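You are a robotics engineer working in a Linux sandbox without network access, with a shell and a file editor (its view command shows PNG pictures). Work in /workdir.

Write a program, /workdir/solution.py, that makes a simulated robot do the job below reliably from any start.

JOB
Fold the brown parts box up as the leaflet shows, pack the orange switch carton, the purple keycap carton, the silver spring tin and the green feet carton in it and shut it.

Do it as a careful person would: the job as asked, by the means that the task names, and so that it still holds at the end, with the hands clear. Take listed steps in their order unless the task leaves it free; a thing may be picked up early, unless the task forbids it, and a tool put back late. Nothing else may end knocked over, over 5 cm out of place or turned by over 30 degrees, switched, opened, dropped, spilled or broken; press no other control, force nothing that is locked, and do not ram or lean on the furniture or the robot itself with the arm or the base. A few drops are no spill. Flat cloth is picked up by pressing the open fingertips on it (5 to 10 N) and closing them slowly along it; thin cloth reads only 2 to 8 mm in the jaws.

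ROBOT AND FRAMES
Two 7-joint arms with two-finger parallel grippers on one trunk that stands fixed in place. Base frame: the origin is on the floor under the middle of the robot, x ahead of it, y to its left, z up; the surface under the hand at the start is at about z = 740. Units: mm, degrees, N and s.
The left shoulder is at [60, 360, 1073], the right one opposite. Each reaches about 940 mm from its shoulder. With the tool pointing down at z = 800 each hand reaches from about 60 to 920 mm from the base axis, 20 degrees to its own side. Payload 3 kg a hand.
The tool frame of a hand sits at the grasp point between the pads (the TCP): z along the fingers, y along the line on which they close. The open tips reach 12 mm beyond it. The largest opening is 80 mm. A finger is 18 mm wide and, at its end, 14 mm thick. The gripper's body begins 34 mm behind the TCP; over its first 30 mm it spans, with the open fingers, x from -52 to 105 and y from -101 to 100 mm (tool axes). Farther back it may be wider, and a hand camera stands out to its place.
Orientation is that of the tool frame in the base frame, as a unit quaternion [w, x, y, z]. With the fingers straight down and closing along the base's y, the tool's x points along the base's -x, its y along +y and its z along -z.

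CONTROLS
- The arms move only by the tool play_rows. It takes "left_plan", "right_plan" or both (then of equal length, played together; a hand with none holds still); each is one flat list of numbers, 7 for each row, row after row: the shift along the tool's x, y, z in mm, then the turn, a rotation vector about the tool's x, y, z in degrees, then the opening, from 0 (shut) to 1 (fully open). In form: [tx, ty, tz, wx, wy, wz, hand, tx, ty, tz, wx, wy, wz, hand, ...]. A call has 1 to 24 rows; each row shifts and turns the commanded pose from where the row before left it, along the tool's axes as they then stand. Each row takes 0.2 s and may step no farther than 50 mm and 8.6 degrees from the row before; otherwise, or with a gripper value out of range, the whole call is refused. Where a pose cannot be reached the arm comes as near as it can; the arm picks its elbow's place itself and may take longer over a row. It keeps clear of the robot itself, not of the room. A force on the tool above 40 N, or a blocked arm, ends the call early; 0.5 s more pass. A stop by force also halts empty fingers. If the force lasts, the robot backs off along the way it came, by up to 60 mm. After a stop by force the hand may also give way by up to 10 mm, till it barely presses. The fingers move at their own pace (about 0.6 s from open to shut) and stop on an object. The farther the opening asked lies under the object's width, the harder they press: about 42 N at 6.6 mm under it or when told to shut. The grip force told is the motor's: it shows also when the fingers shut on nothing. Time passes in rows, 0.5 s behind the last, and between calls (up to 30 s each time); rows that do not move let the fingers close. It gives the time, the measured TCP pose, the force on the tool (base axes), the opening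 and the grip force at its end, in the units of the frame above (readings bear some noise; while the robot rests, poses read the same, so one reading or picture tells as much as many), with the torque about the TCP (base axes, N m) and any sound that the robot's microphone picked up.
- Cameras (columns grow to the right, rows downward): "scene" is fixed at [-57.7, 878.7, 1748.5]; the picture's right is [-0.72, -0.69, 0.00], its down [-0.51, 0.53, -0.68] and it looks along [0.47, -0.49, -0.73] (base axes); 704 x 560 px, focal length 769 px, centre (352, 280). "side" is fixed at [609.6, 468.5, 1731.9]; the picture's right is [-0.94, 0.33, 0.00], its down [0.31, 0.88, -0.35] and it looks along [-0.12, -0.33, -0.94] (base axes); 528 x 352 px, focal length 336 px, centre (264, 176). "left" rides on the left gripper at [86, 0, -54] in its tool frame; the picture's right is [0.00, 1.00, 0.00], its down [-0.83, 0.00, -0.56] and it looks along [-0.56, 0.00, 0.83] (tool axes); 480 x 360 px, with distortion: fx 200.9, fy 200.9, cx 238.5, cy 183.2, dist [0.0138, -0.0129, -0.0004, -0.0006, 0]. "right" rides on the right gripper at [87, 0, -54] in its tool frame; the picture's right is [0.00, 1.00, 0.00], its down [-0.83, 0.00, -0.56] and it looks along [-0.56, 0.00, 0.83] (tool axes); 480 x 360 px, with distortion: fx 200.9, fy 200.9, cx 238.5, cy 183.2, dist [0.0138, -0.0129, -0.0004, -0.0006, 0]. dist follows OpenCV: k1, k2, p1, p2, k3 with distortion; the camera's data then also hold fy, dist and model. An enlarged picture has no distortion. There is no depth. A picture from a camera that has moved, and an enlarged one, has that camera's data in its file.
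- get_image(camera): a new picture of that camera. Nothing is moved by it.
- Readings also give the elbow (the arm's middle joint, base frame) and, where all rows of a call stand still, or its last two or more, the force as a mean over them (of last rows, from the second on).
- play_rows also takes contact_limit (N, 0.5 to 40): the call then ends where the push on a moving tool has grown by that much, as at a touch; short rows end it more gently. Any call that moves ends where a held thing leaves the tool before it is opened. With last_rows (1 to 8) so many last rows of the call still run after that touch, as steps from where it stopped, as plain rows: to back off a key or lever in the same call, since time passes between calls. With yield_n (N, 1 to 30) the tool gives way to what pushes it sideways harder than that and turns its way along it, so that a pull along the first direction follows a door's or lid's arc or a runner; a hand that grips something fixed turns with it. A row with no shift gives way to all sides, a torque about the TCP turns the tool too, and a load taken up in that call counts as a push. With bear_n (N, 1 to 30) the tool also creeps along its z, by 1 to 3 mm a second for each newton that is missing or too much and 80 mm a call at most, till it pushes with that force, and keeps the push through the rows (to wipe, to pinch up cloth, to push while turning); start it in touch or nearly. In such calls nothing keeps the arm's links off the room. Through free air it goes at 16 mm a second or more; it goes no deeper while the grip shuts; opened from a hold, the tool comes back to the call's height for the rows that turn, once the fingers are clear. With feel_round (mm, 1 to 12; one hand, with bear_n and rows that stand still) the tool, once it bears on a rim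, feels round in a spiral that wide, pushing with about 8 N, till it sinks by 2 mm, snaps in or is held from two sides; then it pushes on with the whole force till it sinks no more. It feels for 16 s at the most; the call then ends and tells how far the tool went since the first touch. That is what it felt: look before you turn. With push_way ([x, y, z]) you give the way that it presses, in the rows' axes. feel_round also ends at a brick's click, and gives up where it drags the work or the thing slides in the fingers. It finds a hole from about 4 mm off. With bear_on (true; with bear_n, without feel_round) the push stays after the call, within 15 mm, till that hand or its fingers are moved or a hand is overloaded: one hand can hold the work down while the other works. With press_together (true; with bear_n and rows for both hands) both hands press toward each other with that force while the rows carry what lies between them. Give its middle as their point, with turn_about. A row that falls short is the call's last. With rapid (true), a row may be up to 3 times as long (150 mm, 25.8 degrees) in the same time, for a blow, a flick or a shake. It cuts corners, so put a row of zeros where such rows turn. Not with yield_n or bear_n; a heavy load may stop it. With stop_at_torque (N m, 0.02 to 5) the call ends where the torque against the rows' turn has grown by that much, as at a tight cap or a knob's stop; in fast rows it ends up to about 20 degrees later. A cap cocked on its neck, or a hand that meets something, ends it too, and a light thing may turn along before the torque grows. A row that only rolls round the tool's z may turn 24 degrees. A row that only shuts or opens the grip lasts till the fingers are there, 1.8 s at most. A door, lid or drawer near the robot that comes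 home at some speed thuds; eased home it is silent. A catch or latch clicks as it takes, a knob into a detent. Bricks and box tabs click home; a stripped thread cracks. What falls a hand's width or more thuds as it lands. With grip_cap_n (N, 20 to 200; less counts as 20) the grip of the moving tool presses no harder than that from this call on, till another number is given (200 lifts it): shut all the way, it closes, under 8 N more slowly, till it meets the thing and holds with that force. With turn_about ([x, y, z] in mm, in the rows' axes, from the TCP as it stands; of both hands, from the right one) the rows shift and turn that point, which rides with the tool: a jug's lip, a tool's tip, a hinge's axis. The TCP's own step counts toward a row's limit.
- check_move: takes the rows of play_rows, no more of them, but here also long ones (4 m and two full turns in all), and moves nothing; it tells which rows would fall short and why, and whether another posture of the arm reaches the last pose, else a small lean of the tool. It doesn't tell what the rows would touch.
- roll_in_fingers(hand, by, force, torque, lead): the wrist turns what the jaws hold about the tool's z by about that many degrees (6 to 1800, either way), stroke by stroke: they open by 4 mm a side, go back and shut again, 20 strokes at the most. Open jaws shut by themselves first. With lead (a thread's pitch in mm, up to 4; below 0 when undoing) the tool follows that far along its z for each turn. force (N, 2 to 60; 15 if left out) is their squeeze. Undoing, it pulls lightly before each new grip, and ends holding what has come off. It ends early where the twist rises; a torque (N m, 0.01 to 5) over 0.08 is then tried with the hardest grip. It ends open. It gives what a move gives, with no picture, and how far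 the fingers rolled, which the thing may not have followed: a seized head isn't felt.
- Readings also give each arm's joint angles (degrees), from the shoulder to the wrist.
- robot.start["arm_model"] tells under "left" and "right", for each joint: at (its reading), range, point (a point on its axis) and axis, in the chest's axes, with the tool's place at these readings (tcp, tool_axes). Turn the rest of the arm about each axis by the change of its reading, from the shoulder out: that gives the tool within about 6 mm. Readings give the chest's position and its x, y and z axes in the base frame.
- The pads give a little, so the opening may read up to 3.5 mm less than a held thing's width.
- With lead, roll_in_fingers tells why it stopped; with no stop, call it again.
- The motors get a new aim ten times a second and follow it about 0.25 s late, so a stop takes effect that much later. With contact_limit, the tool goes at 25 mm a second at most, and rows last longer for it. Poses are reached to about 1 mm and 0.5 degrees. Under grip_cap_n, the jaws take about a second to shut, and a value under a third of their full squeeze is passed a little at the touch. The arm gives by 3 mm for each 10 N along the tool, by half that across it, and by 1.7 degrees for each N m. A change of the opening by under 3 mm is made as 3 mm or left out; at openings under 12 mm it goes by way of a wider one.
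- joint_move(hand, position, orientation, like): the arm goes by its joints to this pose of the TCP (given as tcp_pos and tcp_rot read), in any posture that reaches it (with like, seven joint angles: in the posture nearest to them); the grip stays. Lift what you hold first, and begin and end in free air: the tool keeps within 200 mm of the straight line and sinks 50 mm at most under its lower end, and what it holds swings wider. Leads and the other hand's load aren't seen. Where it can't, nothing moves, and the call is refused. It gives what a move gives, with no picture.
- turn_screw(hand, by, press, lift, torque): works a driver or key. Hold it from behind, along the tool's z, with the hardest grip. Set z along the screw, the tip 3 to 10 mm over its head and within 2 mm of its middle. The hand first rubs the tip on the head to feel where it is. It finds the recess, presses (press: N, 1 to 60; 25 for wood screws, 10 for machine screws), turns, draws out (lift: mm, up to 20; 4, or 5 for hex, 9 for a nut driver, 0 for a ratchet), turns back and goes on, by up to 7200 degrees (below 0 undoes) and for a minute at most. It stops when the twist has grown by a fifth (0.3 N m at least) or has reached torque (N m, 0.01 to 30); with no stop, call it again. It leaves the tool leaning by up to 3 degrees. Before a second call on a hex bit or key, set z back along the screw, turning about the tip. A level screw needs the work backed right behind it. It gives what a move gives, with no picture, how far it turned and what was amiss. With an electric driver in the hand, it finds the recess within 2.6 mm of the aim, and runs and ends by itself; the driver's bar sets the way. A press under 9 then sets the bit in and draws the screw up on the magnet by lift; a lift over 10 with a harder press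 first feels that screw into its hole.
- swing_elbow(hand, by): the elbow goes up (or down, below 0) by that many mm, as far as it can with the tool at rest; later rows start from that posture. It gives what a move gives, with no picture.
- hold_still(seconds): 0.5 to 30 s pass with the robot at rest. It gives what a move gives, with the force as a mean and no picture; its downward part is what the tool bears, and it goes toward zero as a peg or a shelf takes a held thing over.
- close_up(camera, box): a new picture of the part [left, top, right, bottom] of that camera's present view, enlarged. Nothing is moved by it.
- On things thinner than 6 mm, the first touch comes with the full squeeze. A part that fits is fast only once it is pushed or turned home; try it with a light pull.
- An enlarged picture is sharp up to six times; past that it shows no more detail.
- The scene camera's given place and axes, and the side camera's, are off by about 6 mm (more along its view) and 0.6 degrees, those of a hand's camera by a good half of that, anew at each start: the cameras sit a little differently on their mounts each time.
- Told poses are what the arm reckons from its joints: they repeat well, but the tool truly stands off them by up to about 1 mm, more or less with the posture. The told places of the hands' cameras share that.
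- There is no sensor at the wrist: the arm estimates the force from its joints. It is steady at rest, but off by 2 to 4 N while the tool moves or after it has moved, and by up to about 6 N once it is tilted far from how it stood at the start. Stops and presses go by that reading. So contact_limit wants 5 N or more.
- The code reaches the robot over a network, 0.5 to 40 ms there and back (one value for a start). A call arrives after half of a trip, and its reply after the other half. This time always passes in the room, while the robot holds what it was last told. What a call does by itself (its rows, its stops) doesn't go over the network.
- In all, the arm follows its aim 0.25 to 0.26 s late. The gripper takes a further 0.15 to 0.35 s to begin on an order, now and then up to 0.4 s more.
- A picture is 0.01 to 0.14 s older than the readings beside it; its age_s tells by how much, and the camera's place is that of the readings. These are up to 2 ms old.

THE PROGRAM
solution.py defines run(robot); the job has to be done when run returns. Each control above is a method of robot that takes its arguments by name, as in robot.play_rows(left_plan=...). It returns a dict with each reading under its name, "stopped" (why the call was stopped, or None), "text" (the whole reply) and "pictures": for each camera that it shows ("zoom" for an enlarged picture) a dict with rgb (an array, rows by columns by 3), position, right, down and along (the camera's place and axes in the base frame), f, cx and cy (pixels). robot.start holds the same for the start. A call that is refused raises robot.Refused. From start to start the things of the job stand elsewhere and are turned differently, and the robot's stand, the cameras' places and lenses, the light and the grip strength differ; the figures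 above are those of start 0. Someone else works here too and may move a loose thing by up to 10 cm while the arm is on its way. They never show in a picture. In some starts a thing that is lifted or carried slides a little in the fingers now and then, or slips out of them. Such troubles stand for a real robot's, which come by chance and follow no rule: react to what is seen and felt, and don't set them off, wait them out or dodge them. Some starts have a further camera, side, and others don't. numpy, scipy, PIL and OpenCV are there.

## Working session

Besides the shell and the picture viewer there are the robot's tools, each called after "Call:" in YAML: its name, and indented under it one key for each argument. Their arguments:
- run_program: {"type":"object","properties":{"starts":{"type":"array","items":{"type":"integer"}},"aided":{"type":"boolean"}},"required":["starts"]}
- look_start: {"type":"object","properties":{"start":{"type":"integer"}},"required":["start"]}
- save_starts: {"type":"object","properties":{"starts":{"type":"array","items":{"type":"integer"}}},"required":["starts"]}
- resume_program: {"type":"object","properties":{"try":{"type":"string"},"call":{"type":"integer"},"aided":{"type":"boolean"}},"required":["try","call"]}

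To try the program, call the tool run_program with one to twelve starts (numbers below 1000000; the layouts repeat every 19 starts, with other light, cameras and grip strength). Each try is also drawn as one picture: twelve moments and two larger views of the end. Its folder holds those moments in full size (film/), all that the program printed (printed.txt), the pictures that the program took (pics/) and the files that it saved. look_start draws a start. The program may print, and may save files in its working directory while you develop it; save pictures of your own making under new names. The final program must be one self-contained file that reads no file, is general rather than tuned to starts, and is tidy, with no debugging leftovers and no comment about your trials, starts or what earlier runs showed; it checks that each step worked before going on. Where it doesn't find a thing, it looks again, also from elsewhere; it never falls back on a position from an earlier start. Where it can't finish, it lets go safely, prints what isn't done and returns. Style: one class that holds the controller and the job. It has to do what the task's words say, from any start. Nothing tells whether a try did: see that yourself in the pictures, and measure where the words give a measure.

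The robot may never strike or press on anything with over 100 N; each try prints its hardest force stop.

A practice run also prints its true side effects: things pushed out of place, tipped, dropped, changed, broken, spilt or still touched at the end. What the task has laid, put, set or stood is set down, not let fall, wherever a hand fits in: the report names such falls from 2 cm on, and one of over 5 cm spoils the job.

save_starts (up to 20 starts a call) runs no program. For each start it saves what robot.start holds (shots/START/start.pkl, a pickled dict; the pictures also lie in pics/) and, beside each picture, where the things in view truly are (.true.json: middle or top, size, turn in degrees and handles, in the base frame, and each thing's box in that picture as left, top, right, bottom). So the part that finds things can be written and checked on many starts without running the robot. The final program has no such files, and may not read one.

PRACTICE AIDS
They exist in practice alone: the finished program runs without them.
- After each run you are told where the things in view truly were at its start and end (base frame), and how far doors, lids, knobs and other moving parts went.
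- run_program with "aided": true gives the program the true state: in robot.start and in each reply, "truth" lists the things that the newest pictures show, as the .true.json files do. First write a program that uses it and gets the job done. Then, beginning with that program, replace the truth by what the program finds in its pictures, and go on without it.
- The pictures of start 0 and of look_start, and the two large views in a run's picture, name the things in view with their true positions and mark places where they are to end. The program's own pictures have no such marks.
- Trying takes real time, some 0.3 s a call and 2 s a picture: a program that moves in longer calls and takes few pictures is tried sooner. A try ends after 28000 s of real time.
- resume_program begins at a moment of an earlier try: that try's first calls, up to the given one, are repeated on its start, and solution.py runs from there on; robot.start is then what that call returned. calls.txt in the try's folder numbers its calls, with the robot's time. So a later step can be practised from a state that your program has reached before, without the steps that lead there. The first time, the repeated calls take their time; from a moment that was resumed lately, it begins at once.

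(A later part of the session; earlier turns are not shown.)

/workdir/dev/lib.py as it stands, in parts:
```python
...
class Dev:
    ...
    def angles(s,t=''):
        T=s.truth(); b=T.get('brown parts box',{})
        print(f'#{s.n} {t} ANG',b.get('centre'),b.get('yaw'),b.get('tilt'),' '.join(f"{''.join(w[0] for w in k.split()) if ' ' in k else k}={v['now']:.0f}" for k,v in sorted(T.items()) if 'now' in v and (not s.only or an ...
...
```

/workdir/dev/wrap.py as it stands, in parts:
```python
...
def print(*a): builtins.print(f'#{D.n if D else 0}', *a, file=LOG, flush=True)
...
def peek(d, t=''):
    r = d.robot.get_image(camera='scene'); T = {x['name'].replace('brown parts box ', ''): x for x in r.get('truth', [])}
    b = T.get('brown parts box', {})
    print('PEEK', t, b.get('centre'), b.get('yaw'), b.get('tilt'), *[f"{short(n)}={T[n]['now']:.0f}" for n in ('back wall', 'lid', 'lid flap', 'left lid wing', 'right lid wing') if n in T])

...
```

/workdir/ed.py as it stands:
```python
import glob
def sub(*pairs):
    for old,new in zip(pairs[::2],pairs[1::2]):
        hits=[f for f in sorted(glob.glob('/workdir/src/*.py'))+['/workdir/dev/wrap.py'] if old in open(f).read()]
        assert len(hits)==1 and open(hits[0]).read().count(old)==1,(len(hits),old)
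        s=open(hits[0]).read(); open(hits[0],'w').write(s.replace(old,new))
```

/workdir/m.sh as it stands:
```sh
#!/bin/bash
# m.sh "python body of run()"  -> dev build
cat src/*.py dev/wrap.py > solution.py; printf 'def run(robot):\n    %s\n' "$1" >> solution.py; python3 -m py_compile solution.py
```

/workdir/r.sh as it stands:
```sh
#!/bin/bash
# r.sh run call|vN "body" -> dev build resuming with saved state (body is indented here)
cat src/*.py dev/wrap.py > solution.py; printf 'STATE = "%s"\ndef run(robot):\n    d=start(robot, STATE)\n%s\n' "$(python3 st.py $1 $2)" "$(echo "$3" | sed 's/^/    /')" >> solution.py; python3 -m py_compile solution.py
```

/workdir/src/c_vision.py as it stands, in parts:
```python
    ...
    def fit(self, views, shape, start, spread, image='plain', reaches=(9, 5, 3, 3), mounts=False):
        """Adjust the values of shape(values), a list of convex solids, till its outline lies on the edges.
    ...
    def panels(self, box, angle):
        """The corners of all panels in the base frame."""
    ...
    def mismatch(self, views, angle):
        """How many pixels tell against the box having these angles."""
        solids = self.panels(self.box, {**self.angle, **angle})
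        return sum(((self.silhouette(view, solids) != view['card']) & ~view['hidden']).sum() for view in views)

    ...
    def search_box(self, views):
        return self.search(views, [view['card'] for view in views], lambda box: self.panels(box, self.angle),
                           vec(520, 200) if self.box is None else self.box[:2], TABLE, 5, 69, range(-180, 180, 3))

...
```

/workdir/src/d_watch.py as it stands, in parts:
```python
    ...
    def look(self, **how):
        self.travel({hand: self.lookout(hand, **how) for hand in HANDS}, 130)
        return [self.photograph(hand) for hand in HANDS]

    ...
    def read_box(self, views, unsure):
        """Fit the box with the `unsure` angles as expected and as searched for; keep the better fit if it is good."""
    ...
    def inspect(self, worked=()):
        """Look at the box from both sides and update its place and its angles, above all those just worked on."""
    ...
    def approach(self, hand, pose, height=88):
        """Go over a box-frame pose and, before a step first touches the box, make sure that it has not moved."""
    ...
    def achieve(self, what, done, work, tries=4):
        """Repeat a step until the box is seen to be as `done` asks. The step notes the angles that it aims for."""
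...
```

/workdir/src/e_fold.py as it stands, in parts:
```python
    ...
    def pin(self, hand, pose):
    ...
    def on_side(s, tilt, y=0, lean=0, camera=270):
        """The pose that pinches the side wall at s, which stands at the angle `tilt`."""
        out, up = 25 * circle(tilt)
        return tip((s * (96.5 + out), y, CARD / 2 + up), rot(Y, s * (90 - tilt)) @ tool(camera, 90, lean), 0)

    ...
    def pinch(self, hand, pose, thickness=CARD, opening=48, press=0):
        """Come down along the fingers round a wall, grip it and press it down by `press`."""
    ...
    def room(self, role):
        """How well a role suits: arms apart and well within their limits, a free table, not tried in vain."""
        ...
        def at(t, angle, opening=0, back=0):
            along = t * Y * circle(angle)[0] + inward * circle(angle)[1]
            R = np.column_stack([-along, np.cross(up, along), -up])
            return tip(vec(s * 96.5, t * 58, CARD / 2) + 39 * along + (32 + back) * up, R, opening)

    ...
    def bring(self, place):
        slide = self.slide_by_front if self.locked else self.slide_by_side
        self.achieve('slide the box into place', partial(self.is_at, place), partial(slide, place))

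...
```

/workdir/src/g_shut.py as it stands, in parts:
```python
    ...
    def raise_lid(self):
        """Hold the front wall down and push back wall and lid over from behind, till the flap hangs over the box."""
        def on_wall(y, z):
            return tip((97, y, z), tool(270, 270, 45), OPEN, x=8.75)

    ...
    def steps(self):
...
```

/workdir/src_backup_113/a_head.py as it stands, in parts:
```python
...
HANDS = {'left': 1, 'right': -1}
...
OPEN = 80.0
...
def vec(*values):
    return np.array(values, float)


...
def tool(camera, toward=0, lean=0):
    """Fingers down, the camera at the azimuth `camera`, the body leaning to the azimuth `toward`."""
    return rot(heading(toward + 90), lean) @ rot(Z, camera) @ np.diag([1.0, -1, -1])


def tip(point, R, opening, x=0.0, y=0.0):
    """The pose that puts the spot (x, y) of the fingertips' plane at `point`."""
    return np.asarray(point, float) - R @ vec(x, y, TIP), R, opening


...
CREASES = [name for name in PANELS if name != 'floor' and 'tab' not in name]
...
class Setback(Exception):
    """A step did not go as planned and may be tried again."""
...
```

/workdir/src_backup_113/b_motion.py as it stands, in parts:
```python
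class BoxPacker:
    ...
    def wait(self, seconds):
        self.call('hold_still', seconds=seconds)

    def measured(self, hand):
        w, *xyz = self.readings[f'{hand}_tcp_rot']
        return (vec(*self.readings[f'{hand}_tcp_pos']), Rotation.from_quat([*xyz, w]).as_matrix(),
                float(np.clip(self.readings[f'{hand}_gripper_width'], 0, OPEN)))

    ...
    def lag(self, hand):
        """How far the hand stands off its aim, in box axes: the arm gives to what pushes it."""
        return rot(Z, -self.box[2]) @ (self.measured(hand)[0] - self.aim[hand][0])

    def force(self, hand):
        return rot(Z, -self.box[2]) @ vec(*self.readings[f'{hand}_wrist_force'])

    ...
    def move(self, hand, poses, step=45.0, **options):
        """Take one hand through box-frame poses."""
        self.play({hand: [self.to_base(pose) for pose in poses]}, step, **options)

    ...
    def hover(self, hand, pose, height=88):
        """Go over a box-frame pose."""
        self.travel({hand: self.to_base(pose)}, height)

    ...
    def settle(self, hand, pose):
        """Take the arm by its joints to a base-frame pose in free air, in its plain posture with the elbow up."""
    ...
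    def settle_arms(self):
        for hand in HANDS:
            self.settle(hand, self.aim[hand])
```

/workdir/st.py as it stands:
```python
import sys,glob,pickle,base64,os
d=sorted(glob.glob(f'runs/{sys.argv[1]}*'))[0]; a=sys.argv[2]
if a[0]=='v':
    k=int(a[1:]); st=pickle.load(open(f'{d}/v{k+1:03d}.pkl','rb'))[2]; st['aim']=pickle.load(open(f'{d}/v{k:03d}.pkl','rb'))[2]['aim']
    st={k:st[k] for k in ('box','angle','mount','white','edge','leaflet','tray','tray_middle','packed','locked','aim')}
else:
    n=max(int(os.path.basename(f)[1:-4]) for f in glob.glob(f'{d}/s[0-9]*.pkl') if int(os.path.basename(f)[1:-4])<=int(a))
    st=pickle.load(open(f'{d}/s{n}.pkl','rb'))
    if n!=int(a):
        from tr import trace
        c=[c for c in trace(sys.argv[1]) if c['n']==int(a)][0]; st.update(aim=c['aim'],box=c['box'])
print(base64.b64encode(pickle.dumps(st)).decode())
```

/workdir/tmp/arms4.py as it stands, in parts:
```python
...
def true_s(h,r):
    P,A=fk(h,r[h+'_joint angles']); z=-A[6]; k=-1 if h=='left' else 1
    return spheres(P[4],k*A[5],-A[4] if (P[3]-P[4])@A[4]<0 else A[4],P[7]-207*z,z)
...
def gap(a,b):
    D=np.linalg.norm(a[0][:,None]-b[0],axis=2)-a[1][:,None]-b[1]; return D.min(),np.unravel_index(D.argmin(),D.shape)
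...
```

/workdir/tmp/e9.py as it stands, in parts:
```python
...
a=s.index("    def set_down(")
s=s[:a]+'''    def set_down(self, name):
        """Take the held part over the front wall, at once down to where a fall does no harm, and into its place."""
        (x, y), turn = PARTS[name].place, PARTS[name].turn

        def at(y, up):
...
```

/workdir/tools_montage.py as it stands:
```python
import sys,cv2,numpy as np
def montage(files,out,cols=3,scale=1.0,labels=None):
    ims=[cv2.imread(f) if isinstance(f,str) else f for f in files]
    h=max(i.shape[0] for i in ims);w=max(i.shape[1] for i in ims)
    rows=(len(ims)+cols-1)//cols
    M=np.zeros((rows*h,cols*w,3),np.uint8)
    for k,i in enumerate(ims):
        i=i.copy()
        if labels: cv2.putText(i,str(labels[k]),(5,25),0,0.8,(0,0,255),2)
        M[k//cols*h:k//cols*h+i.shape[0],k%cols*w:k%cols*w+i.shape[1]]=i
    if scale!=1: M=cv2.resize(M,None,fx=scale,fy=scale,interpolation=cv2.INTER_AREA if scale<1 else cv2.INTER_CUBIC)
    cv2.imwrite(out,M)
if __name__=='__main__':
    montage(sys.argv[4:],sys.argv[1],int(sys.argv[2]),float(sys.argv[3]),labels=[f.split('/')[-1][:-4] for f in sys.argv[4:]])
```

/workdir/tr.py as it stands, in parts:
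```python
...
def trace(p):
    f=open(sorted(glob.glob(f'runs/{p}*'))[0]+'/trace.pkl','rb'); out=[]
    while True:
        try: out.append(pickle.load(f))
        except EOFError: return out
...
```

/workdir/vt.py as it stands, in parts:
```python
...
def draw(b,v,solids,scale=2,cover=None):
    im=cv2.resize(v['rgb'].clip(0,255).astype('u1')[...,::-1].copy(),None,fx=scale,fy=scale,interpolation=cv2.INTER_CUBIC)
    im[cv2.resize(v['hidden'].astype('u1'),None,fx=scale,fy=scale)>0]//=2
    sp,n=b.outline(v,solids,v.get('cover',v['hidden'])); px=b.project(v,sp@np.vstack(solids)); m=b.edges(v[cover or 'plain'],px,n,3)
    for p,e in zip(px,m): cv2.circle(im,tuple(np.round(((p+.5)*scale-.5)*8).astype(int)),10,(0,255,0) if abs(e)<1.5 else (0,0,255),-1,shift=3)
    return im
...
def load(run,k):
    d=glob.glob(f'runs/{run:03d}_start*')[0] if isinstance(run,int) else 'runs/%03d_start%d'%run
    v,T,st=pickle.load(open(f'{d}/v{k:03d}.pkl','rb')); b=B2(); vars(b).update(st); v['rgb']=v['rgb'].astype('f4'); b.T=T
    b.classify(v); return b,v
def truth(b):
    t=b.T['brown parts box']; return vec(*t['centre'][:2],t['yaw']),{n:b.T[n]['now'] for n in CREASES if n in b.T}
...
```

```bash
cd /workdir && grep -v '^#[0-9]* v' runs/106_start3017/log.txt | cut -c1-260; cat runs/105_start3017/printed.txt | cut -c1-260; PYTHONPATH=$PYTHONPATH:. python3 tmp/arms4.py 106_ 104_; cat tmp/arms5.py tmp/el.py | head -60
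```

```text
#18 table 245.0 785.0 -100 [ 510. -265.]
#28   lift r rs 270 -60 -35
#30 KEY [('the left forearm leant on something, up to 19 N', ''), ('stops so far', '1, the hardest at 40 N')]
#30 raise a side: stopped in row 3 (left hand): the force on the tool passed its limit at 40 N (the readings are from after the stop) (forearm on the other arm); the commanded pose is now the measured one
#31 KEY [('the left forearm leant on something, up to 6 N', '')]
#31 while letting go: the left forearm leant on something, up to 6 N 
#51   lift r ls 270 60 -35
#113   lift r rs 270 0 0
#249 HEARD click, click
#250   OFF r press_tabs [ 0.8  0.9 14.4] 0.7
#569 The box is folded, packed and shut.
pack the orange switch carton: the orange switch carton has moved
pack the orange switch carton: the fingers cannot get round the orange switch carton
pack the orange switch carton: the orange switch carton first had to be laid out flat
The box is folded, packed and shut.
104_1009 2  | 4 #269 lift 1-1 p37,31 | 5 #30 lift 1-1 p6,49 | 8 #329 wait 1-1 p4,18 | 10 #132 wait 1-1 p55,79
104_2005 10  | 3 #270 lift 1-1 p36,31 | 5 #329 crea 1-1 p4,17 | 8 #133 wait 1-1 p57,84 | 12 #177 unpi 1-1 p33,60
104_2006 11  | 3 #269 lift 1-1 p36,31 | 4 #328 crea 1-1 p3,17 | 7 #133 fold 1-1 p49,77 | 11 #175 fold 1-1 p32,59
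104_2007 12  | 1 #272 lift 1-1 p36,32 | 4 #333 wait 1-1 p4,18 | 4 #136 fold 1-1 p46,76 | 12 #178 fold 1-1 p32,60
104_2008 13  | 2 #269 lift 1-1 p37,32 | 6 #329 crea 1-1 p4,18 | 8 #134 unpi 1-1 p51,76 | 12 #33 lift 1-1 p25,42
104_2009 14  | 3 #269 lift 1-1 p36,31 | 6 #134 unpi 1-1 p49,77 | 7 #328 crea 1-1 p6,19 | 18 #175 fold 1-1 p36,60
104_2010 15  | 5 #29 hove 1-1 p-13,106 | 6 #329 crea 1-1 p5,18 | 6 #269 lift 1-1 p41,33 | 7 #134 unpi 1-1 p49,76
104_2011 16  | 2 #300 lift 1-1 p36,31 | 5 #359 crea 1-1 p3,17 | 8 #134 unpi 1-1 p50,76 | 16 #175 fold 1-1 p35,60
104_2012 17  | 1 #269 lift 1-1 p35,31 | 5 #328 crea 1-1 p4,18 | 8 #132 wait 1-1 p55,82 | 14 #175 fold 1-1 p32,59
104_2013 18  | 3 #297 lift 1-1 p37,31 | 7 #160 fold 1-1 p48,76 | 7 #356 crea 1-1 p5,17 | 13 #203 unpi 1-1 p32,59
106_3017 15  | -1 #30 lift 1-1 p-2,61 | 3 #294 lift 1-1 p38,32 | 6 #353 crea 1-1 p3,17 | 7 #159 unpi 1-1 p48,76
106_3018 16  | 6 #135 unpi 1-1 p49,76 | 12 #177 unpi 1-1 p32,59 | 33 #99 lift 1-1 p60,66 | 62 #39 lift 1-1 p37,51
import sys; sys.path.insert(0,'tmp')
from arms4 import *
for c in trace(sys.argv[1]):
    r=c['reply']
    if int(sys.argv[2])<=c['n']<=int(sys.argv[3]) and 'left_elbow' in r and c['control']!='get_image':
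        L,R=true_s('left',r),true_s('right',r); g,w=gap(L,R)
        if g<float(sys.argv[4]): print(c['n'],c['who'][0][:7],''.join(k[0] for k in c['args'] if 'plan' in k),'g%.0f p%.0f,%.0f'%(g,gap(L,pred_s('right',r))[0],gap(pred_s('left',r),pred_s('right',r))[0]),*[str(np.round(r[h+'_joint angles']).astype(int).tolist()).replace(', ',' ') for h in('left','right')])
from tr import *
import sys
for c in trace(sys.argv[1]):
    if int(sys.argv[2])<=c['n']<=int(sys.argv[3]) and 'left_elbow' in c['reply']:
        r=c['reply']; print(c['n'],c['who'][0],*[(h[0],np.round(r[h+'_tcp_pos']).astype(int).tolist(),np.round(r[h+'_elbow']).astype(int).tolist(),np.round(r[h+'_joint angles']).astype(int).tolist()) for h in('left','right')])
```

```bash
cd /workdir && cat > tmp/j2.py <<'EOF'
import sys; sys.path.insert(0,'tmp')
from arms4 import *
"""per step (between inspections): min gap, range of q3,q5,q6,q7 for both arms"""
for p in sys.argv[1:]:
  for d in sorted(glob.glob(f'runs/{p}*')):
    print(d); seg=[]
    def flush():
        if not seg: return
        names=[w for c in seg for w in c['who']]; key=next((k for k in ('lift_edge','crease','fold_ears','rock','lock_front_wall','crease_flap','seat_tabs','raise_lid','slide','pick') if k in names),None)
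        if key and key not in ('slide','pick','seat_tabs'):
            g=min((gap(true_s('left',c['reply']),true_s('right',c['reply']))[0],c['n']) for c in seg)
            s=f"  {key[:9]:9} gap {g[0]:3.0f} #{g[1]}"
            for h in ('left','right'):
                Q=np.array([c['reply'][h+'_joint angles'] for c in seg]); s+=f' {h[0].upper()}'+''.join(f" q{j+1} {Q[:,j].min():.0f}..{Q[:,j].max():.0f}" for j in (1,2,4,5,6))
            print(s)
        seg.clear()
    for c in trace(d[5:]):
        if c['who'][0]=='look': flush()
        elif 'left_elbow' in c['reply'] and c['control']=='play_rows': seg.append(c)
    flush()
EOF
PYTHONPATH=$PYTHONPATH:. python3 tmp/j2.py 121_start5001 121_start5002; grep -n "like\|out" tmp/ik.py | head -20
```

```text
runs/121_start5001
  lift_edge gap  58 #38 L q2 -4..35 q3 1..42 q5 8..15 q6 36..56 q7 -135..-100 R q2 16..41 q3 -10..23 q5 4..19 q6 21..44 q7 -80..22
  lift_edge gap  21 #111 L q2 -3..24 q3 6..38 q5 -2..21 q6 8..49 q7 -113..9 R q2 -11..47 q3 1..7 q5 16..23 q6 18..37 q7 -82..-54
  fold_ears gap  10 #133 L q2 -3..28 q3 -4..27 q5 -13..38 q6 6..49 q7 -204..-10 R q2 31..38 q3 -7..-4 q5 29..32 q6 21..25 q7 19..22
  fold_ears gap  12 #176 L q2 11..21 q3 17..18 q5 27..29 q6 14..22 q7 -24..-21 R q2 13..50 q3 -23..14 q5 -7..35 q6 18..43 q7 -125..21
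  rock      gap 154 #188 L q2 -2..-2 q3 10..10 q5 20..20 q6 49..49 q7 -112..-112 R q2 42..45 q3 -42..-2 q5 5..27 q6 3..70 q7 27..68
  lock_fron gap 104 #215 L q2 -2..31 q3 0..4 q5 4..20 q6 48..65 q7 -112..2 R q2 13..44 q3 -16..15 q5 -46..17 q6 21..39 q7 -67..23
  rock      gap 148 #266 L q2 -64..-6 q3 3..133 q5 18..72 q6 18..93 q7 -111..93 R q2 -12..-11 q3 -2..-1 q5 22..23 q6 37..37 q7 -82..-82
  crease_fl gap 109 #284 L q2 -4..25 q3 -34..5 q5 -27..37 q6 11..86 q7 -134..8 R q2 10..38 q3 5..9 q5 -9..19 q6 32..38 q7 -102..-68
  lift_edge gap   3 #329 L q2 -9..42 q3 5..35 q5 -11..23 q6 24..48 q7 -112..12 R q2 -12..60 q3 -16..-8 q5 18..32 q6 35..42 q7 -79..-67
  lift_edge gap   8 #388 L q2 -4..38 q3 -3..15 q5 15..18 q6 22..55 q7 -134..-93 R q2 7..58 q3 -27..22 q5 -4..25 q6 29..49 q7 -70..34
  raise_lid gap 120 #584 L q2 -5..45 q3 -5..8 q5 21..55 q6 43..89 q7 -111..42 R q2 14..42 q3 14..34 q5 42..121 q6 1..13 q7 -170..-138
runs/121_start5002
  lift_edge gap  19 #33 L q2 9..33 q3 0..38 q5 -2..16 q6 3..53 q7 -110..48 R q2 -11..67 q3 -1..2 q5 16..23 q6 33..47 q7 -82..-50
  lift_edge gap  14 #112 L q2 -3..33 q3 3..19 q5 15..21 q6 16..56 q7 -134..-96 R q2 23..50 q3 -13..18 q5 3..16 q6 22..45 q7 -69..34
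  fold_ears gap  10 #135 L q2 9..37 q3 -15..23 q5 -3..29 q6 10..51 q7 -184..-13 R q2 39..46 q3 -6..-4 q5 24..26 q6 30..34 q7 19..20
  fold_ears gap  15 #177 L q2 19..27 q3 7..9 q5 24..26 q6 21..27 q7 -19..-16 R q2 24..61 q3 -18..19 q5 -12..26 q6 25..52 q7 -130..21
  rock      gap 156 #189 L q2 10..10 q3 10..10 q5 17..17 q6 52..52 q7 -108..-108 R q2 45..57 q3 -36..-2 q5 6..21 q6 2..83 q7 26..55
  lock_fron gap 105 #216 L q2 10..39 q3 1..14 q5 5..16 q6 51..72 q7 -108..4 R q2 24..50 q3 -21..10 q5 -38..13 q6 14..46 q7 -67..7
  rock      gap 115 #266 L q2 -70..0 q3 13..132 q5 20..74 q6 24..96 q7 -110..79 R q2 -12..-11 q3 -1..-1 q5 22..23 q6 37..37 q7 -82..-82
  crease_fl gap 135 #284 L q2 -4..35 q3 1..42 q5 -53..18 q6 23..82 q7 -137..24 R q2 14..42 q3 4..9 q5 -9..18 q6 35..41 q7 -105..-69
  lift_edge gap   6 #328 L q2 -5..44 q3 -3..33 q5 -10..21 q6 27..48 q7 -110..11 R q2 -11..64 q3 -7..-4 q5 20..25 q6 37..45 q7 -81..-65
  lift_edge gap   6 #388 L q2 -4..40 q3 -8..10 q5 14..20 q6 26..55 q7 -133..-94 R q2 10..63 q3 -17..23 q5 -8..19 q6 33..51 q7 -70..34
  raise_lid gap 130 #582 L q2 0..50 q3 -8..5 q5 20..55 q6 46..92 q7 -110..43 R q2 19..50 q3 17..43 q5 28..108 q6 -1..6 q7 -160..-120
9:def ik(h,p,R,like,q0):
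12:        a,B=fkR(h,q); return np.r_[a-p,3*np.degrees(Rotation.from_matrix(R.T@B).as_rotvec()),0.02*(q-like)]
```

```bash
cd /workdir && python3 - <<'EOF'
from ed import sub
sub('''    def settle(self, hand, pose):
        """Take the arm by its joints to a base-frame pose in free air, in its plain posture with the elbow up."""''',
'''    def settle(self, hand, pose, out=0):
        """Take the arm by its joints to a base-frame pose in free air, with the elbow up and swung `out`."""''',
"like=[float(swing), 10, 0, 115, 0, 60, float(roll)])","like=[float(swing - out / 2), 10, out, 115, -out, 60, float(roll + 0.8 * out)])",
'''    def settle_arms(self):
        for hand in HANDS:
            self.settle(hand, self.aim[hand])
''','''    def settle_arms(self, out=0):
        for hand in HANDS:
            self.settle(hand, self.aim[hand], out)
''',
'''in the roles that give them most room."""
''','''in the roles that give them most room."""
        self.settle_arms(ELBOWS_OUT)
''',
'''        self.pinch(holder, self.on_side(-s, 77), press=3)
''','''        self.settle_arms(ELBOWS_OUT)
        self.pinch(holder, self.on_side(-s, 77), press=3)
''',
'''FOREARM = 310.0  # the point behind the TCP that the arm's swing follows
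''','''FOREARM = 310.0  # the point behind the TCP that the arm's swing follows
ELBOWS_OUT = 30  # the swing of the elbows that keeps the wrists apart where the hands work side by side
''',
'''    def pin(self, hand, pose):
        self.approach(hand, pose)
''','''    def pin(self, hand, pose):
        self.approach(hand, pose, 115)
''',
"y = min(role.y, 170)","y = min(role.y, 164)",
'''        self.approach('right', on_wall(-58, 62), 130)
        self.move('right', [on_wall(-58, 62), on_wall(-58, 54)], 20)
        self.move('right', [on_wall(-58, 45)], 1.5)
        self.hover(''','''        self.approach('right', on_wall(62), 130)
        self.move('right', [on_wall(62), on_wall(54)], 20)
        self.move('right', [on_wall(44.5)], 1.5)
        check_hold()
        self.hover(''',
'''        def on_wall(y, z):
            return tip((97, y, z), tool(270, 270, 45), OPEN, x=8.75)
''','''        def on_wall(z, y=-61):
            return tip((97, y, z), tool(270, 270, 45), OPEN, x=8.75)

        def check_hold():
            if self.lag('right')[2] < 1.5:
                raise Setback('the finger is off the front wall')
''',
'''        self.move('right', [on_wall(-58, 56), on_wall(-105, 58), on_wall(-140, 100)], 10)
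''','''        check_hold()
        self.move('right', [on_wall(56), on_wall(58, -105), on_wall(100, -140)], 10)
''',
'''    def inspect(self, worked=()):
        """Look at the box from both sides and update its place and its angles, above all those just worked on."""
        loose = [name for name in CREASES if name not in self.locked]
        for middle in (None, None, (520, 200), (460, 60), (600, 330)):
            try:
                views = self.look(middle=middle)
                for attempt, unsure in enumerate((worked, worked, loose)):
                    if attempt == 1:
                        self.box = self.search_box(views)
                    if self.read_box(views, [name for name in unsure if name in loose]):
                        self.settle_arms()
                        return
''','''    def inspect(self, before):
        """Look at the box from both sides and update its place and its angles, which were `before` till a step."""
        loose = [name for name in CREASES if name not in self.locked]
        worked = {name: before[name] for name in loose if self.angle[name] != before[name]}
        aimed, undone = dict(self.angle), {**self.angle, **worked}
        guesses = (aimed, worked), (aimed, worked), (undone, worked), (aimed, loose)
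        for middle in (None, None, (520, 200), (460, 60), (600, 330)):
            try:
                views = self.look(middle=middle)
                for attempt, (angle, unsure) in enumerate(guesses):
                    self.angle = dict(angle)
                    if attempt:
                        self.box = self.search_box(views)
                    if self.read_box(views, unsure):
                        self.settle_arms()
                        return
''',
"self.inspect([name for name in CREASES if self.angle[name] != before[name]])","self.inspect(before)",
'''        across = vec(max(500, self.edge + 140), max(150, self.tray + 135), -25)
        self.bring(across)
''','''        self.bring(self.across)
''',
'''        self.bring(across)
        self.achieve('seat''','''        self.bring(self.across)
        self.achieve('seat''',
'''    def fold_walls(self):''','''    @property
    def across(self):
        """The place where the right hand has the front of the box and the left hand the lid."""
        return vec(max(500, self.edge + 140), max(150, self.tray + 135), -25)

    def fold_walls(self):''',
'''in behind the front wall."""
        self.raise_lid()
''','''in behind the front wall."""
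        self.bring(self.across)
        self.raise_lid()
''')
EOF
cat > tmp/q5.py <<'EOF'
from vt import *
from tr import trace
T=trace('121_start5002'); k=sum(c['control']=='get_image' for c in T if c['n']<594)
b0,_=load((121,5002),k); before=dict(b0.angle)
b,v1=load((121,5002),k+1); v2=load((121,5002),k+2)[1]
b.look=lambda **h:[v1,v2]; b.settle_arms=lambda:None
rb=b.read_box
def read(v,u):
    s=b.box.copy(); r=rb(v,u); print(s,list(u),r,b.box,{n:round(b.angle[n]) for n in ('back wall','lid','lid flap')}); return r
b.read_box=read
t=time.time(); b.inspect(before); print(time.time()-t, truth(load((121,5002),k+3)[0]))
montage([draw(b,v,b.panels(b.box,b.angle)) for v in (v1,v2)],'tmp/a.png',2,.7,[1,2])
EOF
PYTHONPATH=$PYTHONPATH:. python3 tmp/q5.py
```

```text
[536.2 152.3 -24.5] ['back wall', 'lid', 'lid flap'] False [520.2 136.4 -18.9] {'back wall': 90, 'lid': 90, 'lid flap': 90}
[520. 125. 156.] ['back wall', 'lid', 'lid flap'] False [517.3 127.9 162.2] {'back wall': 90, 'lid': 90, 'lid flap': 90}
[480.  35. -21.] ['back wall', 'lid', 'lid flap'] False [481.1  32.6 -23. ] {'back wall': 20, 'lid': 0, 'lid flap': 56}
[520. 125. -27.] ['back wall', 'lid', 'lid flap', 'left back ear', 'left lid wing', 'right back ear', 'right lid wing'] False [519.7 136.7 -18.8] {'back wall': 90, 'lid': 90, 'lid flap': 90}
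[519.7 136.7 -18.8] ['back wall', 'lid', 'lid flap'] False [520.  136.4 -19. ] {'back wall': 90, 'lid': 90, 'lid flap': 90}
[520. 125. 156.] ['back wall', 'lid', 'lid flap'] False [517.3 127.9 162.2] {'back wall': 90, 'lid': 90, 'lid flap': 90}
[480.  35. -21.] ['back wall', 'lid', 'lid flap'] False [481.1  32.6 -23. ] {'back wall': 20, 'lid': 0, 'lid flap': 56}
[520. 125. -27.] ['back wall', 'lid', 'lid flap', 'left back ear', 'left lid wing', 'right back ear', 'right lid wing'] False [519.7 136.7 -18.8] {'back wall': 90, 'lid': 90, 'lid flap': 90}
[519.7 136.7 -18.8] ['back wall', 'lid', 'lid flap'] False [520.  136.4 -19. ] {'back wall': 90, 'lid': 90, 'lid flap': 90}
[520. 125. 156.] ['back wall', 'lid', 'lid flap'] False [517.3 127.9 162.2] {'back wall': 90, 'lid': 90, 'lid flap': 90}
[480.  35. -21.] ['back wall', 'lid', 'lid flap'] False [481.1  32.6 -23. ] {'back wall': 20, 'lid': 0, 'lid flap': 56}
[520. 125. -27.] ['back wall', 'lid', 'lid flap', 'left back ear', 'left lid wing', 'right back ear', 'right lid wing'] False [519.7 136.7 -18.8] {'back wall': 90, 'lid': 90, 'lid flap': 90}
[519.7 136.7 -18.8] ['back wall', 'lid', 'lid flap'] False [520.  136.4 -19. ] {'back wall': 90, 'lid': 90, 'lid flap': 90}
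[520. 125. 156.] ['back wall', 'lid', 'lid flap'] False [517.3 127.9 162.2] {'back wall': 90, 'lid': 90, 'lid flap': 90}
[480.  35. -21.] ['back wall', 'lid', 'lid flap'] False [481.1  32.6 -23. ] {'back wall': 20, 'lid': 0, 'lid flap': 56}
[520. 125. -27.] ['back wall', 'lid', 'lid flap', 'left back ear', 'left lid wing', 'right back ear', 'right lid wing'] False [519.7 136.7 -18.8] {'back wall': 90, 'lid': 90, 'lid flap': 90}
[519.7 136.7 -18.8] ['back wall', 'lid', 'lid flap'] False [520.  136.4 -19. ] {'back wall': 90, 'lid': 90, 'lid flap': 90}
[520. 125. 156.] ['back wall', 'lid', 'lid flap'] False [517.3 127.9 162.2] {'back wall': 90, 'lid': 90, 'lid flap': 90}
[480.  35. -21.] ['back wall', 'lid', 'lid flap'] False [481.1  32.6 -23. ] {'back wall': 20, 'lid': 0, 'lid flap': 56}
[520. 125. -27.] ['back wall', 'lid', 'lid flap', 'left back ear', 'left lid wing', 'right back ear', 'right lid wing'] False [519.7 136.7 -18.8] {'back wall': 90, 'lid': 90, 'lid flap': 90}Traceback (most recent call last):
  File "/workdir/tmp/q5.py", line 11, in <module>
    t=time.time(); b.inspect(before); print(time.time()-t, truth(load((121,5002),k+3)[0]))
                   ~~~~~~~~~^^^^^^^^
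  File "<string>", line 777, in inspect
vt.Impasse: the box was lost from sight
```

```bash
cd /workdir && cat > tmp/q6.py <<'EOF'
from vt import *
from tr import trace
T=trace('121_start5002'); k=sum(c['control']=='get_image' for c in T if c['n']<594)
b0,_=load((121,5002),k); before=dict(b0.angle)
b,v1=load((121,5002),k+1); v2=load((121,5002),k+2)[1]; V=[v1,v2]
b.angle=dict(before); b.box=b.search_box(V); print(b.box)
fb=b.fit_box
def fit_box(*a,**k):
    r=fb(*a,**k); print('  fit',r[0],{short:round(r[1].get(short,0)) for short in ('back wall','lid','lid flap')},r[2]); return r
b.fit_box=fit_box
print(b.read_box(V,['back wall','lid','lid flap']))
print([(a,int(b.mismatch(V,{'back wall':a}))) for a in range(0,91,5)])
ims=[draw(b,v,b.panels(b.box,b.angle)) for v in V]
b.box=vec(478,31,-23); b.angle.update({'back wall':37,'lid':4}); r=b.fit_box(V); b.box=r[0]; b.angle.update(r[1])
ims+=[draw(b,v,b.panels(b.box,b.angle)) for v in V]
montage(ims,'tmp/a.png',2,.6,[1,2,3,4])
EOF
PYTHONPATH=$PYTHONPATH:. python3 tmp/q6.py
```

```text
[475.  25. -21.]
  fit [481.1  32.5 -22.9] {'back wall': 37, 'lid': 0, 'lid flap': 59} [408 691]
  fit [481.   32.5 -22.7] {'back wall': 30, 'lid': 0, 'lid flap': 56} [347 636]
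  fit [481.1  32.6 -23. ] {'back wall': 39, 'lid': 0, 'lid flap': 64} [485 621]
True
[(0, 49565), (5, 48471), (10, 47183), (15, 45900), (20, 44369), (25, 43679), (30, 43049), (35, 42384), (40, 41493), (45, 42281), (50, 42943), (55, 43316), (60, 43555), (65, 43547), (70, 43626), (75, 44217), (80, 45512), (85, 47211), (90, 48814)]
  fit [481.1  32.5 -23. ] {'back wall': 38, 'lid': 3, 'lid flap': 63} [499 645]
```

View /workdir/tmp/a.png

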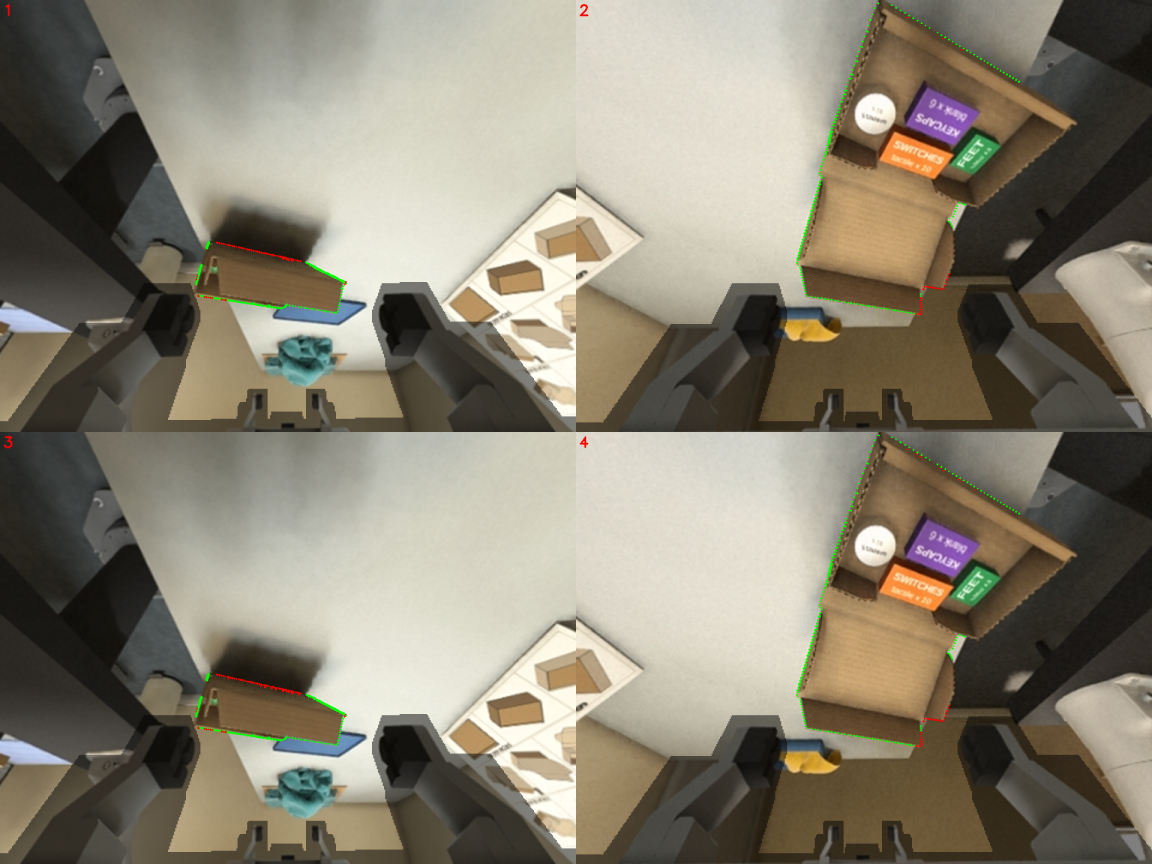

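```bash
cd /workdir && python3 - <<'EOF'
from ed import sub
sub('''        """Fit the box with the `unsure` angles as expected and as searched for; keep the better fit if it is good."""''',
'''        """Fit the box with the `unsure` angles as expected and as searched for.

        Gives the better fit: its merit, which is over 0 if it can be trusted, the box's place and its angles.
        """''',
'''        good = found > 0.7 * sought + 40
        self.box, self.angle = box, {**angle, **refined} if good else expected
        return good
''','''        return found - 0.7 * sought - 40, box, {**angle, **refined}
''',
'''        for middle in (None, None, (520, 200), (460, 60), (600, 330)):
            try:
                views = self.look(middle=middle)
                for attempt, (angle, unsure) in enumerate(guesses):
                    self.angle = dict(angle)
                    if attempt:
                        self.box = self.search_box(views)
                    if self.read_box(views, unsure):
                        self.settle_arms()
                        return
''','''        for middle in (None, None, (520, 200), (460, 60), (600, 330), None):
            try:
                views, fits = self.look(middle=middle), []
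                for angle, unsure in guesses:
                    self.angle = dict(angle)
                    if fits:
                        self.box = self.search_box(views)
                    fits.append(self.read_box(views, unsure))
                    merit, self.box, self.angle = max(fits, key=lambda fit: fit[0])
                    if merit > 0:
                        return self.settle_arms()
''')
EOF
cat > tmp/body.txt <<'EOF'
with suppress(Impasse):
    before=dict(d.angle); d.angle.update({'back wall': 89.5, 'lid': 90, 'lid flap': 90})
    d.aim={h:d.measured(h) for h in HANDS}
    d.inspect(before)
    for what, step in d.steps()[-1:]: step()
    print('DONE')
EOF
./r.sh 121_start5002 568 "$(cat tmp/body.txt)"
```

```text
(no output)
```

Call:
resume_program:
  try: "121_start5002"
  call: 593
  aided: true

```text
start 5002: the program ran to its end; ended at 1074 s after 50 calls; force stops 0; side effects: none; picture: runs/124_start5002/film.png
truly, at the start (base frame, mm): brown parts box middle [642.0, 201.0, 741.0], turned -47.0 degrees; orange switch carton middle [608.0, -155.0, 754.0], turned -15.0 degrees; brown parts box inside top [643.0, 203.0, 743.0], turned -47.0 degrees; purple keycap carton middle [675.0, -257.0, 753.0], turned -22.0 degrees; silver spring tin middle [580.0, -226.0, 753.0], turned -18.0 degrees; green feet carton middle [703.0, -186.0, 753.0], turned -12.0 degrees; blue order tray middle [639.0, -205.0, 746.0], turned -18.0 degrees; brown parts box front wall middle [578.0, 143.0, 741.0], turned to -0.0 degrees (shut 90.0, open 0.0); brown parts box wall top middle [558.0, 124.0, 741.0], turned to -0.0 degrees (shut 90.0, open 0.0); brown parts box back wall middle [705.0, 260.0, 741.0], turned to -0.0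 degrees (shut 90.0, open 0.0); brown parts box inner wall middle [538.0, 105.0, 741.0], turned to -0.0 degrees (shut 90.0, open 0.0); brown parts box right side middle [724.0, 113.0, 741.0], turned to 0.0 degrees (shut 90.0, open 0.0); brown parts box left side middle [559.0, 290.0, 741.0], turned to 0.0 degrees (shut 90.0, open 0.0); brown parts box right front ear middle [660.0, 53.0, 741.0], turned to -0.0 degrees (shut 90.0, open 0.0); brown parts box left front ear middle [495.0, 231.0, 741.0], turned to -0.0 degrees (shut 90.0, open 0.0); brown parts box right back ear middle [787.0, 171.0, 741.0], turned to 0.0 degrees (shut 90.0, open 0.0)
truly, at the end (base frame, mm): brown parts box middle [533.0, 148.0, 741.0], turned -24.0 degrees; orange switch carton middle [549.0, 186.0, 753.0], turned 156.0 degrees; brown parts box inside top [533.0, 150.0, 743.0], turned -24.0 degrees; purple keycap carton middle [531.0, 141.0, 752.0], turned -23.0 degrees; silver spring tin middle [597.0, 137.0, 752.0], turned -16.0 degrees; green feet carton middle [482.0, 187.0, 752.0], turned -114.0 degrees; brown parts box wall top middle [509.0, 95.0, 791.0], turned to 87.3 degrees (shut 90.0, open 0.0); brown parts box front wall middle [508.0, 92.0, 766.0], turned to 89.4 degrees (shut 90.0, open 0.0); brown parts box inner wall middle [511.0, 98.0, 767.0], turned to 91.8 degrees (shut 90.0, open 0.0); brown parts box lid flap middle [513.0, 103.0, 765.0], turned to 84.6 degrees (shut 90.0, open 0.0); brown parts box lid middle [536.0, 155.0, 788.0], turned to 95.1 degrees (shut 90.0, open 0.0); brown parts box right lid wing middle [619.0, 116.0, 770.0], turned to 90.8 degrees (shut 90.0, open 0.0); brown parts box right side middle [621.0, 110.0, 766.0], turned to 89.8 degrees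 (shut 90.0, open 0.0); brown parts box left back ear middle [493.0, 230.0, 766.0], turned to 89.4 degrees (shut 90.0, open 0.0); brown parts box back wall middle [558.0, 206.0, 766.0], turned to 87.6 degrees (shut 90.0, open 0.0); brown parts box left lid wing middle [451.0, 190.0, 770.0], turned to 90.8 degrees (shut 90.0, open 0.0)
truly, parts that move: brown parts box front wall turns from 90 (shut) to 0 (open) degrees: -0 at the start, -0 to 89.5 on the way, 89.4 at the end; brown parts box wall top turns from 90 (shut) to 0 (open) degrees: -0 at the start, -0 to 89.1 on the way, 87.3 at the end; brown parts box back wall turns from 90 (shut) to 0 (open) degrees: -0 at the start, -0 to 90.5 on the way, 87.6 at the end; brown parts box inner wall turns from 90 (shut) to 0 (open) degrees: -0 at the start, -0 to 92.2 on the way, 91.8 at the end; brown parts box right side turns from 90 (shut) to 0 (open) degrees: 0 at the start, 0 to 89.8 on the way, 89.8 at the end; brown parts box left side turns from 90 (shut) to 0 (open) degrees: 0 at the start, 0 to 89.8 on the way, 89.8 at the end; brown parts box right front ear turns from 90 (shut) to 0 (open) degrees: -0 at the start, -0 to 89.6 on the way, 89.6 at the end; brown parts box left front ear turns from 90 (shut) to 0 (open) degrees: -0 at the start, -0 to -0 on the way, -0 at the end
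```

```bash
cd /workdir && cut -c1-200 runs/124_start5002/log.txt; python3 tr.py 124 1 200 | grep -E "raise_lid|shut" | cut -c1-160
```

```text
#5 v2 insp [481,33,-23]  fw=89 wt=89 iw=90 bw=37 lf=58/63 lbe=85 rs=89 rfe=90 rbe=86 rlw=91
#22 v6 stbip [535,152,-24]  ls=89 llw=91
#50 v8 stbip [535,149,-23]  bw=88 lid=95/90 lf=85/90
#50 DONE
#24 raise_lid r4 [97 -55 60] lag[-0.4 0.5 -0.1] w79.9 F[2 1 1]
#25 raise_lid r7 [97 -55 51] lag[-0.3 0.2 7.2] w79.7 F[4 0 19]
#28 raise_lid l3 [-22 263 76] lag[-0.2 0.2 -0.1] w31.6 F[-0 -1 -1]
#29 raise_lid l8 [-22 183 76] lag[-0.4 0.6 -0.1] w31.6 F[1 1 -1]
#30 raise_lid l21 [-22 27 81] lag[-0 0.7 1] w31.6 F[0 3 4]
#31 raise_lid r13 [97 -134 106] lag[-0.2 -0.4 -0.6] w79.9 F[4 0 0]
#32 shut r11 [52 -126 154] lag[-0.3 0.3 -0.2] w55.9 F[3 0 0]
#33 shut l2 [-22 22 76] lag[0.1 0.7 0.8] w79.9 F[-0 3 4]
#34 shut r8 [52 -44 107] lag[0 -0.5 -0] w56.2 F[2 -1 1]
#35 shut r14 [52 -14 86] lag[0.3 -0.7 -0.4] w56.4 F[4 -4 1]
#36 shut l6 [-22 19 71] lag[0.4 1.3 2] w79.7 F[0 5 8] r6 [52 -17 76] lag[0.4 -0.1 -1.4] w56.7 F[3 -2 -2]
#37 shut l2 [-22 17 67] lag[0.4 1.6 4] w79.9 F[-1 4 10]
#38 shut r20 [52 -136 154] lag[-0.5 -0.5 -1] w55.9 F[2 1 1]
#39 shut l2 [-22 16 62] lag[0.2 1.3 0.6] w79.9 F[-0 3 2]
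#40 shut l1 [-22 15 59] lag[-0.1 0.6 0.1] w79.9 F[1 1 3]
#41 shut l1 [-22 14 56] lag[-0 0.6 1.7] w79.9 F[-1 2 3]
#42 shut l1 [-22 14 54] lag[-0 0.9 2.1] w79.9 F[-1 1 5]
#44 shut l10 [-22 14 74] lag[0.5 0.2 -0.7] w79.9 F[0 0 -2]
```

```bash
cd /workdir && cat > tmp/body.txt <<'EOF'
def hold(off):
    keep=d.box.copy(); d.box[:2]=d.at((0,off,0))[:2]; d.untouched=False
    on=lambda z,y=-61: tip((97, y, z), tool(270, 270, 45), OPEN, x=8.75)
    d.hover('right',on(62),130); d.move('right',[on(62),on(54)],20); d.move('right',[on(44.5)],1.5); d.wait(3)
    print('off',off,'lag',d.lag('right'),'F',d.force('right')); peek(d)
    d.move('right',[on(56),on(70)],10); d.box=keep; peek(d)
for off in (0,1.5,-2,-4,-6,-8): hold(off)
EOF
./r.sh 121_start5002 568 "$(cat tmp/body.txt)"
```

```text
(no output)
```

Call:
resume_program:
  try: "121_start5002"
  call: 568
  aided: true

```text
start 5002: the program ran to its end; ended at 978 s after 42 calls; force stops 0; side effects: none; picture: runs/125_start5002/film.png
truly, at the start (base frame, mm): brown parts box middle [642.0, 201.0, 741.0], turned -47.0 degrees; orange switch carton middle [608.0, -155.0, 754.0], turned -15.0 degrees; brown parts box inside top [643.0, 203.0, 743.0], turned -47.0 degrees; purple keycap carton middle [675.0, -257.0, 753.0], turned -22.0 degrees; silver spring tin middle [580.0, -226.0, 753.0], turned -18.0 degrees; green feet carton middle [703.0, -186.0, 753.0], turned -12.0 degrees; blue order tray middle [639.0, -205.0, 746.0], turned -18.0 degrees; brown parts box front wall middle [578.0, 143.0, 741.0], turned to -0.0 degrees (shut 90.0, open 0.0); brown parts box wall top middle [558.0, 124.0, 741.0], turned to -0.0 degrees (shut 90.0, open 0.0); brown parts box back wall middle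 [705.0, 260.0, 741.0], turned to -0.0 degrees (shut 90.0, open 0.0); brown parts box inner wall middle [538.0, 105.0, 741.0], turned to -0.0 degrees (shut 90.0, open 0.0); brown parts box right side middle [724.0, 113.0, 741.0], turned to 0.0 degrees (shut 90.0, open 0.0); brown parts box left side middle [559.0, 290.0, 741.0], turned to 0.0 degrees (shut 90.0, open 0.0); brown parts box right front ear middle [660.0, 53.0, 741.0], turned to -0.0 degrees (shut 90.0, open 0.0); brown parts box left front ear middle [495.0, 231.0, 741.0], turned to -0.0 degrees (shut 90.0, open 0.0); brown parts box right back ear middle [787.0, 171.0, 741.0], turned to 0.0 degrees (shut 90.0, open 0.0)
truly, at the end (base frame, mm): brown parts box middle [532.0, 152.0, 741.0], turned -25.0 degrees; orange switch carton middle [543.0, 176.0, 753.0], turned 155.0 degrees; brown parts box inside top [533.0, 153.0, 743.0], turned -25.0 degrees; purple keycap carton middle [524.0, 134.0, 752.0], turned -24.0 degrees; silver spring tin middle [590.0, 124.0, 752.0], turned -18.0 degrees; green feet carton middle [476.0, 179.0, 752.0], turned -114.0 degrees; brown parts box right side middle [620.0, 110.0, 766.0], turned to 89.2 degrees (shut 90.0, open 0.0); brown parts box wall top middle [508.0, 99.0, 791.0], turned to 89.0 degrees (shut 90.0, open 0.0); brown parts box front wall middle [506.0, 96.0, 766.0], turned to 89.4 degrees (shut 90.0, open 0.0); brown parts box inner wall middle [509.0, 102.0, 767.0], turned to 90.2 degrees (shut 90.0, open 0.0); brown parts box right back ear middle [621.0, 177.0, 766.0], turned to 85.2 degrees (shut 90.0, open 0.0); brown parts box lid flap middle [626.0, 350.0, 815.0], turned to 57.2 degrees (shut 90.0, open 0.0); brown parts box left lid wing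 middle [517.0, 333.0, 795.0], turned to 91.2 degrees (shut 90.0, open 0.0); brown parts box back wall middle [569.0, 228.0, 750.0], turned to 19.7 degrees (shut 90.0, open 0.0); brown parts box left side middle [445.0, 193.0, 766.0], turned to 89.2 degrees (shut 90.0, open 0.0); brown parts box lid middle [601.0, 298.0, 777.0], turned to -0.3 degrees (shut 90.0, open 0.0)
truly, parts that move: brown parts box front wall turns from 90 (shut) to 0 (open) degrees: -0 at the start, -0 to 89.8 on the way, 89.4 at the end; brown parts box wall top turns from 90 (shut) to 0 (open) degrees: -0 at the start, -0 to 89.1 on the way, 89 at the end; brown parts box back wall turns from 90 (shut) to 0 (open) degrees: -0 at the start, -0 to 19.8 on the way, 19.7 at the end; brown parts box inner wall turns from 90 (shut) to 0 (open) degrees: -0 at the start, -0 to 90.2 on the way, 90.2 at the end; brown parts box right side turns from 90 (shut) to 0 (open) degrees: 0 at the start, 0 to 89.2 on the way, 89.2 at the end; brown parts box left side turns from 90 (shut) to 0 (open) degrees: 0 at the start, 0 to 89.2 on the way, 89.2 at the end; brown parts box right front ear turns from 90 (shut) to 0 (open) degrees: -0 at the start, -0 to -0 on the way, -0 at the end; brown parts box left front ear turns from 90 (shut) to 0 (open) degrees: -0 at the start, -0 to -0 on the way, -0 at the end
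```

```bash
cd /workdir && cut -c1-120 runs/125_start5002/log.txt
```

```text
#4 off 0 lag [ 0.7 -0.3  7. ] F [ 4.5 -0.6 18.8]
#4 PEEK  [534.0, 152.0, 741.0] -25.0 0 bw=20 lf=57 llw=91
#5 PEEK  [534.0, 151.0, 741.0] -25.0 0 bw=20 lf=57 llw=91
#9 off 1.5 lag [ 0.  -0.1  7. ] F [ 6.6  0.2 21.4]
#9 PEEK  [534.0, 151.0, 741.0] -25.0 0 bw=20 lf=57 llw=91
#10 PEEK  [533.0, 151.0, 741.0] -25.0 0 bw=20 lf=57 llw=91
#14 off -2 lag [-0.1  0.   6.9] F [ 8.   1.1 21.6]
#14 PEEK  [533.0, 151.0, 741.0] -25.0 0 bw=20 lf=57 llw=91
#15 PEEK  [532.0, 151.0, 741.0] -25.0 0 bw=20 lf=57 llw=91
#19 off -4 lag [ 0.3 -0.1  6.6] F [ 6.2 -0.3 21.8]
#19 PEEK  [532.0, 152.0, 741.0] -25.0 0 bw=20 lf=57 llw=91
#20 PEEK  [532.0, 152.0, 741.0] -25.0 0 bw=20 lid=-0 lf=57 llw=91
#24 off -6 lag [0.  0.1 5.5] F [ 3.7 -0.9 15.7]
#24 PEEK  [532.0, 152.0, 741.0] -25.0 0 bw=20 lf=57 llw=91
#25 PEEK  [532.0, 152.0, 741.0] -25.0 0 bw=20 lid=-0 lf=57 llw=91
#29 off -8 lag [-0.1 -0.5  3.3] F [ 4.4 -2.2 10.6]
#29 PEEK  [532.0, 152.0, 741.0] -25.0 0 bw=20 lf=57 llw=91
#30 PEEK  [532.0, 152.0, 741.0] -25.0 0 bw=20 lid=-0 lf=57 llw=91
```

```bash
cd /workdir
./m.sh "start(robot).do_job()"; awk 'length>120' src/*.py
```

```text
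(no output)
```

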